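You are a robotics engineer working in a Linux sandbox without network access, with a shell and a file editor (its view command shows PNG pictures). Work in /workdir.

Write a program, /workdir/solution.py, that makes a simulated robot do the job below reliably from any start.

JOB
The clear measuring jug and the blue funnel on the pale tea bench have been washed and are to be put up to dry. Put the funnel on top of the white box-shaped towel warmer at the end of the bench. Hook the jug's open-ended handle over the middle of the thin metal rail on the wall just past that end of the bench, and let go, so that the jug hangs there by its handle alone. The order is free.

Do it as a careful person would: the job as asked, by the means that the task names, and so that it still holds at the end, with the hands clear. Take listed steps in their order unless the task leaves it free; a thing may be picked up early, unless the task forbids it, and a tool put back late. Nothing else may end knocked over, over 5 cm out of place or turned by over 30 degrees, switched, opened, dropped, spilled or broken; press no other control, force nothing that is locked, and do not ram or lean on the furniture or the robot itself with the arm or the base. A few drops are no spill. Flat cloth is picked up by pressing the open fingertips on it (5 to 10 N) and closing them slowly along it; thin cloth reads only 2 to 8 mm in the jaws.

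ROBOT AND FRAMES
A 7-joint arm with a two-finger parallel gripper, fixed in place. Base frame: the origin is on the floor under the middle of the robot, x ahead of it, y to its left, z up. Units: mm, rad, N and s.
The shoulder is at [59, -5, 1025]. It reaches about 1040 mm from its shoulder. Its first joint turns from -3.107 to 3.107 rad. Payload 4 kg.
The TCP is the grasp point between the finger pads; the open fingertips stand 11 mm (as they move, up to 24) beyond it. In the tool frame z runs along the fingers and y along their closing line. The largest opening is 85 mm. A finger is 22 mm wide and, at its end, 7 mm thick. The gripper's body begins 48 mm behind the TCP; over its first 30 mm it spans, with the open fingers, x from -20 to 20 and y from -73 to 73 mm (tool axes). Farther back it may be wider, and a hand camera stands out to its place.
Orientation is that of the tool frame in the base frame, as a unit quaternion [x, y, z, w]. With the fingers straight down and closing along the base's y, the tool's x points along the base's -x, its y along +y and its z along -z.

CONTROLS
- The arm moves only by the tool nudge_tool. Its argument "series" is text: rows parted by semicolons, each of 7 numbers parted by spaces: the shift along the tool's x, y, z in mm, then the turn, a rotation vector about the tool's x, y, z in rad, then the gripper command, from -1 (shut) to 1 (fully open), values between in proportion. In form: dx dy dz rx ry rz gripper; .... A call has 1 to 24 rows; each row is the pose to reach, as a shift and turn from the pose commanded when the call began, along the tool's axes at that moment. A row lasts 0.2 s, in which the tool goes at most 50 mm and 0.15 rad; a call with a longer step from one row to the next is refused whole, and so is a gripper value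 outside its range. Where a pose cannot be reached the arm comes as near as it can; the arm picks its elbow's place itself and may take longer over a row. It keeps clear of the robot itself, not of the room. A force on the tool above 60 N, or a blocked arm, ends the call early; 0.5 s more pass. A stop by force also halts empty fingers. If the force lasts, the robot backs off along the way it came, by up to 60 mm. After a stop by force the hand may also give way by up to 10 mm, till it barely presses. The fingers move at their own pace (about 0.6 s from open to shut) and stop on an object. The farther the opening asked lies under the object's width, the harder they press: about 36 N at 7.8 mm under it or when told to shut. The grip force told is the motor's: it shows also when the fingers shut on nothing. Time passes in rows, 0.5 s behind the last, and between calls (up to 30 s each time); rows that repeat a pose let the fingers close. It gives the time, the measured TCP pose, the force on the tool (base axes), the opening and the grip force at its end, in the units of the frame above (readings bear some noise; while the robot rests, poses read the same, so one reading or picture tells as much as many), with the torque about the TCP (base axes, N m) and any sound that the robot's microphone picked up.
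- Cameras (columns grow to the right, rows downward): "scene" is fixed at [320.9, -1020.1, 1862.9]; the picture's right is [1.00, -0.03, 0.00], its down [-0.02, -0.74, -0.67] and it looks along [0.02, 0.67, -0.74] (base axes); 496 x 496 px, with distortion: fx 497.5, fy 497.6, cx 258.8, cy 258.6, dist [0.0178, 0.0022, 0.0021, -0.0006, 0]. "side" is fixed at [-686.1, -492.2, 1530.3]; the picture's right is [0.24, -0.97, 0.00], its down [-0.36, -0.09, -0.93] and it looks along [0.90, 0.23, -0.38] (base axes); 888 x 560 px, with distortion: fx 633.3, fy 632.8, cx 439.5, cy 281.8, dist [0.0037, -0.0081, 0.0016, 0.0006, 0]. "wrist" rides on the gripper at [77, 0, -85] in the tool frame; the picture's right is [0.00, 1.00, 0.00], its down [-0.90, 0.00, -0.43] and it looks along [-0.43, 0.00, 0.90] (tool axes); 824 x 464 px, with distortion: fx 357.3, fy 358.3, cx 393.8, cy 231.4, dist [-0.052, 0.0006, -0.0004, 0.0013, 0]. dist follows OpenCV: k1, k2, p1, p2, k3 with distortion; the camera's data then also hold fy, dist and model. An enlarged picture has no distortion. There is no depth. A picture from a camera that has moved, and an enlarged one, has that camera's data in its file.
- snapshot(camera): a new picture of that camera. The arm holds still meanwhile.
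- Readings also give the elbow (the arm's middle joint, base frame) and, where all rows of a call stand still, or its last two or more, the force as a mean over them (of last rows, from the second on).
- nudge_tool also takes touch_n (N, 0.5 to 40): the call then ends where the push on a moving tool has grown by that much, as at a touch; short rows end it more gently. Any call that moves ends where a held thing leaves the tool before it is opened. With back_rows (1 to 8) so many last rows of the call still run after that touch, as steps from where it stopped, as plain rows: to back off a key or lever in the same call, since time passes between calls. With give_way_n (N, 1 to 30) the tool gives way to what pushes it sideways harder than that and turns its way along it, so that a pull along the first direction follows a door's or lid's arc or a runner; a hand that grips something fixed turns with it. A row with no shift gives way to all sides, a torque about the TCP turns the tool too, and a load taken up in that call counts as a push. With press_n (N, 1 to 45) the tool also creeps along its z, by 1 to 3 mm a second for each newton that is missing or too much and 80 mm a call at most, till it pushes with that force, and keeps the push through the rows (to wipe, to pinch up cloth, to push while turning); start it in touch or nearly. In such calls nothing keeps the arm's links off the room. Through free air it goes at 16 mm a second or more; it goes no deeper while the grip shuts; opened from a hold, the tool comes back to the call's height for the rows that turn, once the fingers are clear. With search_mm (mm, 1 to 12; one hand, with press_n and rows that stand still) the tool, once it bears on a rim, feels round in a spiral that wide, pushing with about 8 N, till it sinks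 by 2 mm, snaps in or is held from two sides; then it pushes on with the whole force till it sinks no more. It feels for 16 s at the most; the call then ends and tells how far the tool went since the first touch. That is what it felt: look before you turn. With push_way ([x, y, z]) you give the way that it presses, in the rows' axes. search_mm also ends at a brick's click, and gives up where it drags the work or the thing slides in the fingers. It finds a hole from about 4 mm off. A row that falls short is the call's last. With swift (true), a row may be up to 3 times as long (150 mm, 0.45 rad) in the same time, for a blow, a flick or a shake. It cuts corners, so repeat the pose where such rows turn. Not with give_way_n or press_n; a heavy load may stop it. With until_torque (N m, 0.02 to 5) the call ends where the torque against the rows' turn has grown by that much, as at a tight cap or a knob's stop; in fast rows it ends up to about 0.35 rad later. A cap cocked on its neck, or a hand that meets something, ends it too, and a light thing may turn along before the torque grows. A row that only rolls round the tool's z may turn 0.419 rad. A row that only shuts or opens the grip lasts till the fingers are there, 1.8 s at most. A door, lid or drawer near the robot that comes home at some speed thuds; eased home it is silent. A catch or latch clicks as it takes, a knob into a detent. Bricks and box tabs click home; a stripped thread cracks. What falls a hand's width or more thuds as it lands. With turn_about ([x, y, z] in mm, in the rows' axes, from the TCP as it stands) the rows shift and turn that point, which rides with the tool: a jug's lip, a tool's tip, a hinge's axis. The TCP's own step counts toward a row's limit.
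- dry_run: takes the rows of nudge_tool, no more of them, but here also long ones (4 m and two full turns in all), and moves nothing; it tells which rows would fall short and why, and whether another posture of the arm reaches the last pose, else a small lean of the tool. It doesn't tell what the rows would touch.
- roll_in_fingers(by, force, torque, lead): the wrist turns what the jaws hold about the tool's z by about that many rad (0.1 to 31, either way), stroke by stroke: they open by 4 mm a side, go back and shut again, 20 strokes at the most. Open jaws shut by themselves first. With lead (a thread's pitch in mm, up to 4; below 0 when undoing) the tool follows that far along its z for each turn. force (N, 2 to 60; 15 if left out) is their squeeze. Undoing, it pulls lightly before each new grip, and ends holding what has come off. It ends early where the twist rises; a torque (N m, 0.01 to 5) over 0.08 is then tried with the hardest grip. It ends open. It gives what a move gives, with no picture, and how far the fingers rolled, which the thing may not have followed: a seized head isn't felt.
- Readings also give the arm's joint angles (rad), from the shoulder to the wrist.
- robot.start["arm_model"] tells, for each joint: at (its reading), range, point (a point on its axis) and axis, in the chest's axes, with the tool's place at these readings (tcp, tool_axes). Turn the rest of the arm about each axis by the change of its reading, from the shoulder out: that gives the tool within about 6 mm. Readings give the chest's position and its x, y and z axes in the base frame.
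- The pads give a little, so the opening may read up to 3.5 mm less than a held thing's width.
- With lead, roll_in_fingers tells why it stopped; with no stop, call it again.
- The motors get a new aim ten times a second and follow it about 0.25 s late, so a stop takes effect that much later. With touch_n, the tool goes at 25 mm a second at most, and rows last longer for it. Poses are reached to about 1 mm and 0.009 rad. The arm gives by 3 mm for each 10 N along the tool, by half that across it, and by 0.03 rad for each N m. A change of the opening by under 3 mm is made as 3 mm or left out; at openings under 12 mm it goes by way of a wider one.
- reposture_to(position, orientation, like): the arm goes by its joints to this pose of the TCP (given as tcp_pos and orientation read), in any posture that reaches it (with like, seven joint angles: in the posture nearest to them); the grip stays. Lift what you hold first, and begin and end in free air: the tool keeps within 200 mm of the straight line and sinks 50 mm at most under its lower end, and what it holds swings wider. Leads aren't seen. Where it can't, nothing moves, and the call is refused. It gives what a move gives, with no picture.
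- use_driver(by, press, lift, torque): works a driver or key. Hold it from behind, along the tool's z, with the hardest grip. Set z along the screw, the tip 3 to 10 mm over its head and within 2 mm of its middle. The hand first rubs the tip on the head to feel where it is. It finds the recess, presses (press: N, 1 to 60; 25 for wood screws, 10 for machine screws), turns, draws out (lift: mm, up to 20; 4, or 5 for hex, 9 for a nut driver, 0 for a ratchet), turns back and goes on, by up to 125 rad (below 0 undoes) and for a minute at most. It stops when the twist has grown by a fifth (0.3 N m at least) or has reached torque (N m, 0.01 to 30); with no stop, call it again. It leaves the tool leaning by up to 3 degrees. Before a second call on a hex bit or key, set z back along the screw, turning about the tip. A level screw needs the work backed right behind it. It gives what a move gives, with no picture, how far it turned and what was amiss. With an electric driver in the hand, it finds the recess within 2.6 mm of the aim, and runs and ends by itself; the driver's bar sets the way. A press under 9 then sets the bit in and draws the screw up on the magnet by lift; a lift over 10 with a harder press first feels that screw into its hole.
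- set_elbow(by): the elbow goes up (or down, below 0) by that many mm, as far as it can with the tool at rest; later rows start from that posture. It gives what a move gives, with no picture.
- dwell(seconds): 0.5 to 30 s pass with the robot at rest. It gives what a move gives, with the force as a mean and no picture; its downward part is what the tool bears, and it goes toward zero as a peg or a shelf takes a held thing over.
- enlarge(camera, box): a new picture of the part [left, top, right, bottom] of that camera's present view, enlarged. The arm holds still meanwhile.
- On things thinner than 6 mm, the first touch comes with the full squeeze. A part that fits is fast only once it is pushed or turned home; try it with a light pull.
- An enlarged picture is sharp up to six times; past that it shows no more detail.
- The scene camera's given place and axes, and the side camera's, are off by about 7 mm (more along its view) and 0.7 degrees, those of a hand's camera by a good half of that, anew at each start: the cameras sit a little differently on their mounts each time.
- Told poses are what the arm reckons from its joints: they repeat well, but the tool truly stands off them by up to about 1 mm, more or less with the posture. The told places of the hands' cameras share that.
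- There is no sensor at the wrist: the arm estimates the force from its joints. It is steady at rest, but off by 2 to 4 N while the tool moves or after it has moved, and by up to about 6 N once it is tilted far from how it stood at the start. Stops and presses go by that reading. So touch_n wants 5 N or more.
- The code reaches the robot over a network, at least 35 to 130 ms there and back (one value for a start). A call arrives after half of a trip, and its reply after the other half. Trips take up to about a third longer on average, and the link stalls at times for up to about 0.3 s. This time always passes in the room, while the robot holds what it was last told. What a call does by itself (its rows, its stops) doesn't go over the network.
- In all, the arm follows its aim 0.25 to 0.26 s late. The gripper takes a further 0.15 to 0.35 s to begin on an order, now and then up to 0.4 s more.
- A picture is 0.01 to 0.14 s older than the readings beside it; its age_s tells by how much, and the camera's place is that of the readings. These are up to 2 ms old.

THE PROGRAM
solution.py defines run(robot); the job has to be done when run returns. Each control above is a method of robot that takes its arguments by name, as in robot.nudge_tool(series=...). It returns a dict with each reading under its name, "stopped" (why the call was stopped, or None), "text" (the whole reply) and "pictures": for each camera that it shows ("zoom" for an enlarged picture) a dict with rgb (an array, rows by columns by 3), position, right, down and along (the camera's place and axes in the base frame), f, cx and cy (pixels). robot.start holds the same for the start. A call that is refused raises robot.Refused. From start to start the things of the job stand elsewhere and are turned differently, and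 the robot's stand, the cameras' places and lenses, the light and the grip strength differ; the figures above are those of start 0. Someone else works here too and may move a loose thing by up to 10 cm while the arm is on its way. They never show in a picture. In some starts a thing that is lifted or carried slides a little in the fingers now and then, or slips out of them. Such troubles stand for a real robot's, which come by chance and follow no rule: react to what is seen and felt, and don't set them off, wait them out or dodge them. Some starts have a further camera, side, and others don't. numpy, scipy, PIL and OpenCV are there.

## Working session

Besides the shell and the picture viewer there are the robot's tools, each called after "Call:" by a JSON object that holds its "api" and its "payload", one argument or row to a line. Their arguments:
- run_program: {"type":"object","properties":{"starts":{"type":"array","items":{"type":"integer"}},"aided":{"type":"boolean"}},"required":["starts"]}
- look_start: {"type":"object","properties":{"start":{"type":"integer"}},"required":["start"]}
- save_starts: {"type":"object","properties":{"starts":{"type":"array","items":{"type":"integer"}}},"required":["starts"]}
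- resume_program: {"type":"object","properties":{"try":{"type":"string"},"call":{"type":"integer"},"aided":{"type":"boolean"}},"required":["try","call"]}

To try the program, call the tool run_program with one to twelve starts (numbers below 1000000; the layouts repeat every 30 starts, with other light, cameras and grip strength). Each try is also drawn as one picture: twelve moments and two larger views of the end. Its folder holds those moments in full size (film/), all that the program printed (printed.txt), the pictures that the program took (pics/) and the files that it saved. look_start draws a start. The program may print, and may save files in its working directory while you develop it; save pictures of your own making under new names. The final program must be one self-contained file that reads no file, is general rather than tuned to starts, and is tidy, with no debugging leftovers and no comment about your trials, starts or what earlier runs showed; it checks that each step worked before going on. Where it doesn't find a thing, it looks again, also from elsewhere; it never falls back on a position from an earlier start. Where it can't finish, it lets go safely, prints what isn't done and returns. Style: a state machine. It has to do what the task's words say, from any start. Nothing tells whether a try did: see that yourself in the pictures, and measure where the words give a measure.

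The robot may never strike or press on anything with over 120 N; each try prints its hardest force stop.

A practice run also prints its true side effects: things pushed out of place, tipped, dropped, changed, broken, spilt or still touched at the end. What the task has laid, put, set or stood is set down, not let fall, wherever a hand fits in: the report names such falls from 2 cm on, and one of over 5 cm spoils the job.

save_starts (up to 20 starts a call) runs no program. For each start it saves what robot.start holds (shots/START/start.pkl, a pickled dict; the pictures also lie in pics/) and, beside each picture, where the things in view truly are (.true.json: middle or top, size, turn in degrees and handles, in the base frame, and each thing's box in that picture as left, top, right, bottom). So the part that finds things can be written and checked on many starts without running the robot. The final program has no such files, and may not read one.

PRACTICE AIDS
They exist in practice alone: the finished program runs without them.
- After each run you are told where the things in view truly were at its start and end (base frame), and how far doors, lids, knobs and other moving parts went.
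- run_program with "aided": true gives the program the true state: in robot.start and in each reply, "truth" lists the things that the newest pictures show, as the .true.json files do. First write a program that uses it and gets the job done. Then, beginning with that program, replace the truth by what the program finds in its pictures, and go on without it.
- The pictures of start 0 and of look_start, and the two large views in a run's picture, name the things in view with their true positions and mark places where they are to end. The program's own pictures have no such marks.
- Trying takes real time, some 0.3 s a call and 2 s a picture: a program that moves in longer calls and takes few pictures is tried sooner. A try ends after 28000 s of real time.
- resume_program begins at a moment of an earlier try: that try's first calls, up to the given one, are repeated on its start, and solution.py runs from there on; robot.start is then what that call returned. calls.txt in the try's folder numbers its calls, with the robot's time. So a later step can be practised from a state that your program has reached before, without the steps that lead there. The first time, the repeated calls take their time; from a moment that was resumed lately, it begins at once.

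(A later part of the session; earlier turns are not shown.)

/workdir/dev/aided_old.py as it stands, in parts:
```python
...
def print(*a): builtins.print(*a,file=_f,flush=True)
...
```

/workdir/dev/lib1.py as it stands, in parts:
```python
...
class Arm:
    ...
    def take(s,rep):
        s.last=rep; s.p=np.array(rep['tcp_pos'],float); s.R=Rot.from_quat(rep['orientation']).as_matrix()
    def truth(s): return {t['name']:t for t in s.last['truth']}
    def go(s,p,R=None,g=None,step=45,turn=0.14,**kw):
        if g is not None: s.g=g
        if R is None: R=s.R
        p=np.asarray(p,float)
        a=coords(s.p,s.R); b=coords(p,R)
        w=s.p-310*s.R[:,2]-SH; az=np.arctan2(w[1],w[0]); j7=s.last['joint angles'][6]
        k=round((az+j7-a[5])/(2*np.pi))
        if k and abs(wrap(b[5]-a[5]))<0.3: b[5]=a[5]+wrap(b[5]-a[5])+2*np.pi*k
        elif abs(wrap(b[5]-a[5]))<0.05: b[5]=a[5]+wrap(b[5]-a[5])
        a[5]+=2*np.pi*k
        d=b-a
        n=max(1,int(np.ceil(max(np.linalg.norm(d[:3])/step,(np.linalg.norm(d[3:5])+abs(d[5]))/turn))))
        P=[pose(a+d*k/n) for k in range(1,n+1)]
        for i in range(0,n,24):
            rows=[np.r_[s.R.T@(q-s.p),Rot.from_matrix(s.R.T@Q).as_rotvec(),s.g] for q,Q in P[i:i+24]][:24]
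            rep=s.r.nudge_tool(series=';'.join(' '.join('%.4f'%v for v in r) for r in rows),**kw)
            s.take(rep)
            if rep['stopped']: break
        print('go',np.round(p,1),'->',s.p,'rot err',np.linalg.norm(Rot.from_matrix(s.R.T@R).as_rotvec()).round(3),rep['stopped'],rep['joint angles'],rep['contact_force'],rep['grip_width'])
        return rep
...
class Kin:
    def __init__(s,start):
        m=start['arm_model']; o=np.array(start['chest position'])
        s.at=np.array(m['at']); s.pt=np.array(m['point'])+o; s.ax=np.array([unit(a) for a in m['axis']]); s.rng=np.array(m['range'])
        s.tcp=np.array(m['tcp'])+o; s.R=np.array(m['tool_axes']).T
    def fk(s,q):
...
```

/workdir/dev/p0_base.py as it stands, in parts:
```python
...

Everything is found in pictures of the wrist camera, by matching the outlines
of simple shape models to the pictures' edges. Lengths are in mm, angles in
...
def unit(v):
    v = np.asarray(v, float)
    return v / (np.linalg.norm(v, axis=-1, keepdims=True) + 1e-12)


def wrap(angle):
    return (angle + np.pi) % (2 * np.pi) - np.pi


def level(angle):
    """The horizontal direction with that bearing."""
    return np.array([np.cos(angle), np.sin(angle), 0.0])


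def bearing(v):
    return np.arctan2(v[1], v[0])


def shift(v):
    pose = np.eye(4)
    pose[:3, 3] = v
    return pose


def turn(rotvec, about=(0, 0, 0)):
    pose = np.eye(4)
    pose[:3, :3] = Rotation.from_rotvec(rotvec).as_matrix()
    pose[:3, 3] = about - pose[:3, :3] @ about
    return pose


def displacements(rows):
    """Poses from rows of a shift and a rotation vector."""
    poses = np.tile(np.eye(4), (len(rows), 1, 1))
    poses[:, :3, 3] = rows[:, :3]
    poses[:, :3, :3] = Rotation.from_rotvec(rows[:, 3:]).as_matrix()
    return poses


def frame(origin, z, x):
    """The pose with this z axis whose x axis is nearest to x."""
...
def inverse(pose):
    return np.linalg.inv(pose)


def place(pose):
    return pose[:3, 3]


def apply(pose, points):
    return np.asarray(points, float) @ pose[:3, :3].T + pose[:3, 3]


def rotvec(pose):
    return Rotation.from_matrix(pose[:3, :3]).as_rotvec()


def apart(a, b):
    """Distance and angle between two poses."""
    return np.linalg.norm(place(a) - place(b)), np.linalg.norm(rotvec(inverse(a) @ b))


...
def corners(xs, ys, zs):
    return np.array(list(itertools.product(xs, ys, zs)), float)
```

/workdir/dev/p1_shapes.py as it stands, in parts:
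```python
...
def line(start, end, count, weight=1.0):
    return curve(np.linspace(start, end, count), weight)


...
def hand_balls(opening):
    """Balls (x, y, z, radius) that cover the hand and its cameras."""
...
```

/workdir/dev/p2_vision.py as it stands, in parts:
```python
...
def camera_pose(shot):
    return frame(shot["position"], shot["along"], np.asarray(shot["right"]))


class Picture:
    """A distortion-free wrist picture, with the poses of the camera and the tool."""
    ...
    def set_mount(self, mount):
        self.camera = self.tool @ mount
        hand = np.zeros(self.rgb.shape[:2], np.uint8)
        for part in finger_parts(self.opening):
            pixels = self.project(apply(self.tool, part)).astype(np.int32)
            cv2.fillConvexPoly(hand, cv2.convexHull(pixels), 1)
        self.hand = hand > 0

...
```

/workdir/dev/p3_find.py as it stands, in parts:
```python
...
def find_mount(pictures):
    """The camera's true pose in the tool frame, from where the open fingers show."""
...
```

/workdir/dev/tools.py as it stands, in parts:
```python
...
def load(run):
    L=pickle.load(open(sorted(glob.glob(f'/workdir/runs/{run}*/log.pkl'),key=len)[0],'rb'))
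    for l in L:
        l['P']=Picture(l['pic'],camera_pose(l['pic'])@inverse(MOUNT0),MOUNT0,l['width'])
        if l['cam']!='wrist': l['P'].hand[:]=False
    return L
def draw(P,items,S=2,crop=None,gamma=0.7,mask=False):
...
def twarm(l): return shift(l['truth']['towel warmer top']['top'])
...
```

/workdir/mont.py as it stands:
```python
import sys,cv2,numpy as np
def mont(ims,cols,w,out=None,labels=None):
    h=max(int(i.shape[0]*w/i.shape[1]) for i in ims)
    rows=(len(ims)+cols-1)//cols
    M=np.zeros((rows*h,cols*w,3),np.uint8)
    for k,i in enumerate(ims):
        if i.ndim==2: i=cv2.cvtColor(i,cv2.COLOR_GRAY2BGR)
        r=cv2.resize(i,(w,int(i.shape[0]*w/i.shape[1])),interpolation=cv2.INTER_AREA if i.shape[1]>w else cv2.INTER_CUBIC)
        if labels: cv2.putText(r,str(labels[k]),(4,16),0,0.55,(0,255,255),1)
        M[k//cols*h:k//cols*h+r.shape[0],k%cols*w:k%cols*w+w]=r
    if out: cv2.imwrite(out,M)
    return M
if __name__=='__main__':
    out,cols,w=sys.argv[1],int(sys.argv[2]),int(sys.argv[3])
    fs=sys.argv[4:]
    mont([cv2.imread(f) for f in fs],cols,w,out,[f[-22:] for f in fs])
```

```bash
cd /workdir/dev; cat > p4_arm.py <<'EOF'
# -------------------------------------------------------------------- motion

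WIDEST = 85.0       # opening of the fingers
CLEARANCE = 30.0    # kept from everything on the longer ways
WRIST = 310.0       # from the wrist's bend to the TCP


class Trouble(Exception):
    """A step didn't work."""


class Room:
    """What the arm has to keep clear of: fixed boxes, and loose things as balls."""

    def __init__(self):
        self.boxes, self.things = [], {}

    def add_box(self, pose, xs, ys, zs):
        low, high = np.transpose([xs, ys, zs])
        self.boxes.append((inverse(pose @ shift((low + high) / 2)), (high - low) / 2))

    def clearance(self, balls):
        """The least gap that each set of balls leaves."""
        middles, radii = balls[..., :3], balls[..., 3]
        gaps = [np.full(radii.shape, np.inf)]
        for into_box, half in self.boxes:
            out = np.abs(apply(into_box, middles)) - half
            gaps.append(np.linalg.norm(out.clip(0), axis=-1) + out.max(axis=-1).clip(None, 0))
        for thing in self.things.values():
            spans = np.linalg.norm(middles[..., None, :] - thing[:, :3], axis=-1)
            gaps.append((spans - thing[:, 3]).min(axis=-1))
        return (np.min(gaps, axis=0) - radii).min(axis=-1)


def placed(poses, balls):
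    """The balls as they lie at a pose, or at each of several."""
    middles = balls[:, :3] @ poses[..., :3, :3].swapaxes(-1, -2) + poses[..., None, :3, 3]
    return np.concatenate([middles, np.broadcast_to(balls[:, 3:], middles.shape[:-1] + (1,))], -1)


class Chain:
    """The arm's kinematics."""

    def __init__(self, start):
        model, axes = start["arm_model"], np.array(start["chest axes"])
        chest, tool_axes = frame(start["chest position"], axes[2], axes[0]), np.array(model["tool_axes"])
        self.rest = np.array(model["at"])
        self.low, self.high = np.transpose(model["range"]) + np.array([[0.08], [-0.08]])
        self.points, self.axes = apply(chest, model["point"]), unit(model["axis"]) @ axes
        self.tool = chest @ frame(model["tcp"], tool_axes[2], tool_axes[0])
        self.shoulder = self.points[1]

    def forward(self, postures):
        """For each posture: the tool's pose, and each joint's place and axis."""
        angles = np.atleast_2d(postures) - self.rest
        link, points, axes = np.tile(np.eye(4), (len(angles), 1, 1)), [], []
        for point, axis, angle in zip(self.points, self.axes, angles.T):
            points.append(link[:, :3, :3] @ point + link[:, :3, 3])
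            axes.append(link[:, :3, :3] @ axis)
            link = link @ shift(point) @ displacements(np.outer(angle, [0, 0, 0, *axis])) @ shift(-point)
        return link @ self.tool, np.stack(points, axis=1), np.stack(axes, axis=1)

    def posture(self, pose):
        """The joint angles that reach a pose with the elbow on top, or None."""
        heading = bearing(apply(pose, -WRIST * Z) - self.shoulder)
        roll = wrap(bearing(pose[:3, 0] + pose[:3, 2]) - heading)
        joints, free = np.array([heading, 0.2, 0, 1.5, 0, 1.2, roll]), [0, 1, 3, 4, 5, 6]
        for _ in range(50):
            (tool,), (points,), (axes,) = self.forward(joints)
            error = np.r_[(place(pose) - place(tool)) / WRIST, rotvec(pose @ inverse(tool))]
            if np.linalg.norm(error) < 1e-3:
                flipped = joints * (1, 1, 1, 1, 1, -1, 1) + (0, 0, 0, 0, np.pi, 0, np.pi)
                allowed = [j for j in wrap(np.array([joints, flipped]))
                           if np.all((self.low < j) & (j < self.high)) and abs(j[4]) < 2.2]
                return min(allowed, key=lambda j: abs(j[4]), default=None)
            slopes = np.c_[np.cross(axes, place(tool) - points) / WRIST, axes][free]
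            step = np.linalg.solve(slopes @ slopes.T + 1e-3 * np.eye(6), slopes @ error)
            joints[free] += step / max(1, np.abs(step).max() / 0.4)
        return None


def between(start, end, step=40.0):
    """Evenly spaced poses on the straight way, without the start."""
    distance, angle = apart(start, end)
    count = int(max(distance / step, angle / min(0.13, step / 150))) + 1
    change = inverse(start) @ end
    shares = np.arange(1, count + 1) / count
    return start @ displacements(np.outer(shares, np.r_[place(change), rotvec(change)]))


class Arm:
    """Moves the arm clear of the room, works the fingers and takes pictures."""

    def __init__(self, robot, room):
        self.robot, self.room, self.chain = robot, room, Chain(robot.start)
        self.mount = MOUNT
        self.asked = WIDEST             # the opening last asked for
        self.load = np.zeros((0, 4))    # the held thing's balls in the tool frame
        self.read(robot.start)

    def read(self, reply):
        self.pose = shift(reply["tcp_pos"]) @ turn(Rotation.from_quat(reply["orientation"]).as_rotvec())
        self.joints, self.opening = np.array(reply["joint angles"]), reply["grip_width"]

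    def call(self, control, **arguments):
        """Run a control that moves; tells whether a touch ended it."""
        try:
            reply = control(**arguments)
        except self.robot.Refused as refusal:
            raise Trouble(f"a move was refused: {refusal}") from refusal
        self.read(reply)
        touched = "as much as was asked" in (reply["stopped"] or "")
        if reply["stopped"] and not touched:
            raise Trouble(reply["stopped"])
        return touched

    def picture(self):
        rows, columns = self.robot.start["pictures"]["wrist"]["rgb"].shape[:2]
        shot = self.robot.enlarge(camera="wrist", box=[0, 0, columns, rows])["pictures"]["zoom"]
        return Picture(shot, camera_pose(shot) @ inverse(MOUNT), self.mount, self.opening)

    def follow(self, poses, **options):
        """Go through poses that lie close together; tells whether a touch ended it."""
        for first in range(0, len(poses), 24):
            changes = inverse(self.pose) @ poses[first:first + 24]
            rows = [(*place(change), *rotvec(change), 2 * self.asked / WIDEST - 1) for change in changes]
            series = ";".join(" ".join(f"{value:.4f}" for value in row) for row in rows)
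            if self.call(self.robot.nudge_tool, series=series, **options):
                return True
        if apart(self.pose, poses[-1])[0] > 8:
            raise Trouble("the arm fell short")
        return False

    def glide(self, pose, step=20.0, **options):
        return self.follow(between(self.pose, pose, step), **options)

    def set_opening(self, opening):
        self.asked = opening
        self.follow(np.array([self.pose] * 3))

    def hand_clearance(self, poses, opening=None):
        balls = np.vstack([hand_balls(self.opening if opening is None else opening), self.load])
        return self.room.clearance(placed(poses, balls))

    def clearance(self, postures):
        """The gap that the whole arm leaves in each posture."""
        tools, points, _ = self.chain.forward(postures)
        links = np.concatenate([np.linspace(points[:, 2], points[:, 3], 4, axis=1),
                                np.linspace(points[:, 3], points[:, 5], 6, axis=1)], axis=1)
        return np.minimum(self.hand_clearance(tools), self.room.clearance(np.insert(links, 3, 60, -1)))

    def reaches(self, pose):
        posture = self.chain.posture(pose)
        return posture is not None and self.clearance(posture)[0] > 5

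    def route(self, goal):
        """Postures that lead to the goal through free air, with as small a detour as is found."""
        random = np.random.default_rng(0)
        at_start, at_goal = np.minimum(self.clearance([self.joints, goal]) - 2, CLEARANCE)
        for size in np.linspace(0, 1, 400):
            count = int(np.ceil(2 * size))
            shares = np.sort(random.uniform(size=(count, 1)) + size * random.normal(0, 0.3, (count, 7)), 0)
            vias = self.joints + shares.clip(0, 1) * (goal - self.joints)
            vias += np.sqrt(size) * random.normal(0, (0.3, 0.4, 0, 0.4, 0.3, 0.5, 0.3), (count, 7))
            stops = [self.joints, *vias.clip(self.chain.low, self.chain.high), goal]
            path = np.vstack([np.linspace(a, b, 25) for a, b in zip(stops, stops[1:])])
            from_start, from_goal = (np.abs(path - end)[:, :6].max(axis=1) for end in (path[0], goal))
            wanted = np.minimum(at_start + 60 * from_start, at_goal + 60 * from_goal)
            if np.all(self.clearance(path) >= np.minimum(wanted, CLEARANCE)):
                return stops[1:]
        raise Trouble("no free way was found")

    def swing(self, posture, pose=None):
        """Move by the joints, in stretches over which the tool's way is nearly straight."""
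        tools = self.chain.forward(np.linspace(self.joints, posture, 9))[0]
        way = tools[:, :3, 3]
        if np.abs(way - np.linspace(way[0], way[-1], 9)).max() > 45:
            self.swing((self.joints + posture) / 2)
            return self.swing(posture, pose)
        pose = tools[-1] if pose is None else pose
        return self.call(self.robot.reposture_to, position=place(pose).tolist(), like=posture.tolist(),
                         orientation=Rotation.from_matrix(pose[:3, :3]).as_quat().tolist())

    def travel(self, pose):
        goal = self.chain.posture(pose)
        if goal is None:
            raise Trouble("a place is out of reach")
        for via in self.route(goal)[:-1]:
            self.swing(via)
        self.swing(goal, pose)


EOF
cat > t7.py <<'EOF'
from tools import *
def view(target,heading,pitch,distance):
    along=np.cos(pitch*DEG)*level(heading*DEG)-np.sin(pitch*DEG)*Z
    return frame(target-distance*along,along,level((heading-90)*DEG))@inverse(MOUNT)
class R: pass
for s in range(40):
    r=R(); r.start=pickle.load(open(f'/workdir/shots/{s}/start.pkl','rb'))
    a=Arm(r,Room())
    goal=view(np.array([399,-5,1270.]),0,60,0)
    t=time.time(); q=a.chain.posture(goal); dt=time.time()-t
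    T,P,_=a.chain.forward(np.linspace(a.joints,q,30))
    b=placed(T,hand_balls(85))
    print(s,place(a.pose),(b[...,:3]-b[...,3:]).min((0,1)).round(),(b[...,:3]+b[...,3:]).max((0,1)).round(),'elbow',P[:,3].min(0).round(),P[:,3].max(0).round())
print(q,dt,goal)
EOF
python t7.py
```

```text
0 [ 371.   -43.  1129.3] [ 151. -122. 1088.] [ 471.   74. 1454.] elbow [-137.   -5. 1396.] [  59.    9. 1446.]
1 [ 371.9  -35.5 1129.1] [ 151. -117. 1089.] [ 471.   74. 1455.] elbow [-137.   -5. 1397.] [  59.    5. 1446.]
2 [ 371.2  -43.5 1129.1] [ 151. -122. 1088.] [ 471.   74. 1454.] elbow [-137.   -5. 1396.] [  59.    8. 1445.]
3 [ 372.4  -32.9 1129.2] [ 151. -115. 1089.] [ 471.   74. 1455.] elbow [-137.   -5. 1396.] [  59.    6. 1446.]
4 [ 370.3  -50.3 1128.8] [ 151. -129. 1089.] [ 471.   74. 1454.] elbow [-137.   -5. 1397.] [  59.    7. 1446.]
5 [ 491.1  -88.7 1129.5] [ 151. -167. 1108.] [ 553.   74. 1455.] elbow [-138.  -12. 1396.] [ 186.    5. 1446.]
6 [ 370.4  -47.8 1129.1] [ 151. -200. 1007.] [ 477.   74. 1454.] elbow [-138.  -28. 1385.] [ 171.  188. 1445.]
7 [ 372.5  -31.2 1129.4] [ 143. -120. 1115.] [ 439.   77. 1463.] elbow [-142.    6. 1326.] [ 241.  271. 1396.]
8 [ 373.2  -13.8 1129.5] [ 151.  -92. 1085.] [ 471.   82. 1455.] elbow [-137.  -96. 1396.] [  63.    6. 1440.]
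9 [ 371.2  -41.5 1129.3] [ 151. -120. 1088.] [ 471.   74. 1454.] elbow [-137.   -5. 1396.] [  60.    8. 1446.]
10 [ 371.6  -41.8 1129.5] [ 151. -120. 1088.] [ 471.   74. 1454.] elbow [-138.   -5. 1396.] [  60.    8. 1445.]
11 [ 484.4 -117.3 1129.3] [ 151. -197. 1105.] [ 546.   74. 1455.] elbow [-137.   -6. 1396.] [ 193.    6. 1446.]
12 [ 372.3  -40.6 1129.1] [ 151. -197. 1006.] [ 478.   74. 1454.] elbow [-137.  -28. 1382.] [ 171.  195. 1446.]
13 [ 489.8  -94.4 1129.8] [ 151. -173. 1105.] [ 551.   74. 1454.] elbow [-137.   -7. 1396.] [ 193.    8. 1446.]
14 [498.7 -20.2 983.3] [151. -99. 963.] [ 560.  138. 1361.] elbow [-137. -211. 1334.] [ 252.   16. 1445.]
15 [ 371.4  -38.4 1129. ] [ 151. -118. 1089.] [ 471.   74. 1455.] elbow [-137.   -5. 1397.] [  59.    6. 1446.]
16 [ 372.5  -39.3 1130. ] [ 151. -119. 1114.] [ 440.   74. 1456.] elbow [-138.    6. 1371.] [ 185.  230. 1396.]
17 [ 372.2  -31.  1129.3] [ 151. -194. 1004.] [ 477.   74. 1454.] elbow [-137.  -28. 1378.] [ 172.  202. 1445.]
18 [ 490.9  -88.  1129.5] [ 151. -167. 1107.] [ 553.   74. 1455.] elbow [-137.   -6. 1397.] [ 188.    5. 1446.]
19 [ 371.7  -37.6 1129. ] [ 151. -118. 1089.] [ 471.   74. 1455.] elbow [-137.   -5. 1396.] [  59.    5. 1446.]
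20 [ 492.8  -78.2 1129.6] [ 151. -158. 1105.] [ 554.   74. 1454.] elbow [-137.   -8. 1396.] [ 192.   13. 1445.]
21 [ 370.3  -47.9 1129.1] [ 151. -126. 1105.] [ 452.   83. 1454.] elbow [-137. -175. 1396.] [  83.    6. 1409.]
22 [ 373.    11.8 1129.3] [151. -84. 998.] [ 461.  192. 1454.] elbow [-138. -225. 1359.] [ 182.   21. 1445.]
23 [ 372.7  -34.6 1129.4] [ 151. -113. 1095.] [ 462.   80. 1455.] elbow [-137. -133. 1396.] [  70.    6. 1427.]
24 [ 374.5   -8.  1129.5] [ 151. -105. 1111.] [ 443.   77. 1455.] elbow [-138.    6. 1384.] [ 146.  215. 1396.]
25 [ 371.7  -36.4 1128.8] [ 151. -117. 1088.] [ 471.   74. 1453.] elbow [-137.   -6. 1396.] [  60.    5. 1445.]
26 [ 492.7  -77.  1129.3] [ 151. -156. 1106.] [ 555.   74. 1455.] elbow [-137.   -6. 1396.] [ 190.    8. 1446.]
27 [499.4  -3.2 983.3] [ 151. -150.  958.] [ 562.   76. 1361.] elbow [-137.  -18. 1334.] [ 263.  201. 1445.]
28 [ 373.3  -16.  1129.3] [ 151.  -94. 1115.] [ 440.  104. 1457.] elbow [-140. -236. 1368.] [ 151.    6. 1396.]
29 [ 490.8  -89.  1129.2] [ 151. -168. 1108.] [ 553.   74. 1455.] elbow [-137.  -12. 1396.] [ 186.    5. 1445.]
30 [ 371.4  -43.5 1129.1] [ 151. -198. 1006.] [ 477.   74. 1454.] elbow [-137.  -28. 1383.] [ 171.  192. 1445.]
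31 [ 372.1  -35.  1128.8] [ 150. -117. 1113.] [ 439.   74. 1455.] elbow [-138.    5. 1369.] [ 185.  232. 1396.]
32 [ 371.3  -43.8 1129.5] [ 151. -198. 1007.] [ 477.   74. 1455.] elbow [-137.  -28. 1384.] [ 171.  191. 1446.]
33 [ 372.   -33.6 1129.4] [ 151. -113. 1095.] [ 462.   81. 1454.] elbow [-137. -134. 1396.] [  71.    6. 1427.]
34 [ 369.9  -50.8 1129.1] [ 151. -130. 1088.] [ 471.   74. 1454.] elbow [-137.   -5. 1396.] [  59.    7. 1446.]
35 [ 491.4  -88.7 1129.5] [ 151. -166. 1107.] [ 553.   74. 1455.] elbow [-137.   -5. 1396.] [ 188.    6. 1445.]
36 [ 370.4  -48.5 1129.3] [ 151. -127. 1089.] [ 471.   74. 1454.] elbow [-137.   -5. 1397.] [  59.    6. 1446.]
37 [ 372.6  -31.5 1129.5] [ 143. -120. 1115.] [ 439.   77. 1463.] elbow [-142.    6. 1326.] [ 242.  271. 1396.]
38 [ 373.7  -14.5 1129.5] [ 151.  -93. 1085.] [ 471.   82. 1455.] elbow [-137.  -96. 1397.] [  63.    6. 1440.]
39 [ 371.6  -41.6 1129.3] [ 151. -197. 1006.] [ 478.   74. 1454.] elbow [-137.  -28. 1383.] [ 171.  193. 1446.]
[-0.06 -0.49  0.    2.26 -0.12  0.41  0.14] 0.003007650375366211 [[   0.57    0.      0.82  425.54]
 [   0.     -1.      0.     -5.  ]
 [   0.82    0.     -0.57 1158.63]
 [   0.      0.      0.      1.  ]]
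```

```bash
cd /workdir; python - <<'EOF'
import pickle,numpy as np
d=pickle.load(open('/workdir/shots/0/start.pkl','rb'))
def ray(c,u,v):
    p=d['pictures'][c]; return np.array(p['position']),np.array(p['along'])+(u-p['cx'])/p['f']*np.array(p['right'])+(v-p['cy'])/p['f']*np.array(p['down'])
def plane(c,a,b):
    o,r1=ray(c,*a);_,r2=ray(c,*b); n=np.cross(r1,r2); n/=np.linalg.norm(n); return n,n@o
n1,c1=plane('scene',(137,215),(90,5)); n2,c2=plane('side',(124,535),(27,133))
for z in(740,1000,1400,1600):
    print(np.linalg.solve([n1,n2,[0,0,1]],[c1,c2,z]).round())
EOF
python mont.py pics/m1.png 6 320 shots/{1,2,3,4,5,6,7,8,9,10,11,12}/pics/000_scene.png
```

```text
[-40. 195. 740.]
[ -36.  199. 1000.]
[ -31.  205. 1400.]
[ -29.  207. 1600.]
```

View /workdir/pics/m1.png

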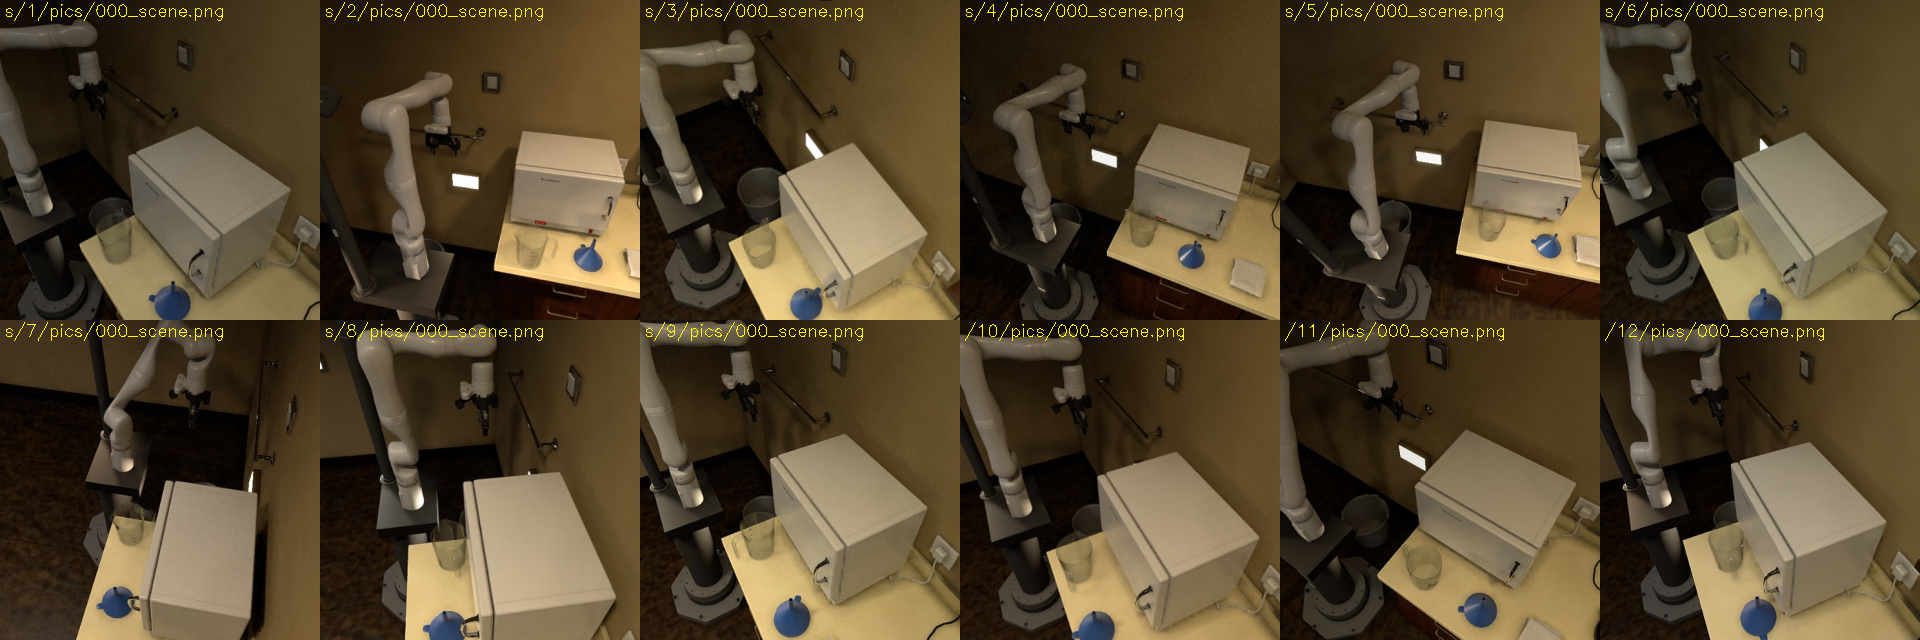

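```bash
cd /workdir/dev; head -5 ../runs/006_start7/printed.txt | cut -c1-220; cat > t8.py <<'EOF'
from tools import *
L=load('007'); print([l['tag'] for l in L])
Ps=[l['P'] for l in L if l['cam']=='wrist']
m,s=find_mount(Ps[:4])
for l in L: l['P'].set_mount(m) if l['cam']=='wrist' else 0
def box(xs,ys,zs):
    c=corners(xs,ys,zs)
    o=np.vstack([line(a,b,15) for a,b in itertools.combinations(c,2) if (a!=b).sum()==1])
    return lambda eye:o
W=twarm(L[0])
ims=[draw(l['P'],[(box((-205,-166),(-185,-150),(-215,-80)),W)],2,crop='auto') for l in L]
ims=[i for i in ims if i.size and min(i.shape[:2])>60]
mont([cv2.resize(i,(400,400)) for i in ims],4,400,'/workdir/pics/m1.png')
EOF
python t8.py
```

```text
go [ 370.   -31.2 1159.4] -> [ 369.3  -31.6 1159.5] rot err 0.0 None [-2.218, -0.661, -1.045, 1.48, -0.613, 1.958, -2.121] [-0.2, 1.3, -2.2] 85.0
travel [ 425.5   -5.  1158.6] -> [ 425.3   -4.8 1158.8] rot err 0.006 None [-0.06 -0.49  0.    2.26 -0.11  0.41  0.14] 0.0 [-0.04, -0.49, 0.012, 2.262, -0.105, 0.401, 0.127] 85.0 dt 10.3
travel [ 465.8   -5.  1265.6] -> [ 465.4   -5.  1265.1] rot err 0.007 None [-0.03 -0.24  0.    1.6  -0.02  1.08  0.03] 0.0 [-0.044, -0.246, -0.007, 1.602, -0.03, 1.079, 0.045] 85.0 dt 3.0
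travel [ 338.2 -403.8 1346.3] -> [ 337.8 -404.6 1346. ] rot err 0.004 None [-0.98  0.09  0.    0.97 -0.01  1.47  0.01] 0.0 [-0.963, 0.086, 0.021, 0.976, -0.017, 1.459, 0.024] 85.0 dt 3.4
travel [ 138.4 -455.4 1260.3] -> [ 137.8 -455.2 1260.2] rot err 0.004 None [-1.41  0.07  0.    1.19 -0.    1.43  0.01] 0.0 [-1.339, 0.065, 0.077, 1.201, -0.012, 1.428, 0.019] 85.0 dt 2.1
['rail1', 'rail2', 'rail3', 'rail4', 'warmer', 'bench', 'g', 'g', 'g', 'g', 'door1', 'door2', 'door3']
```

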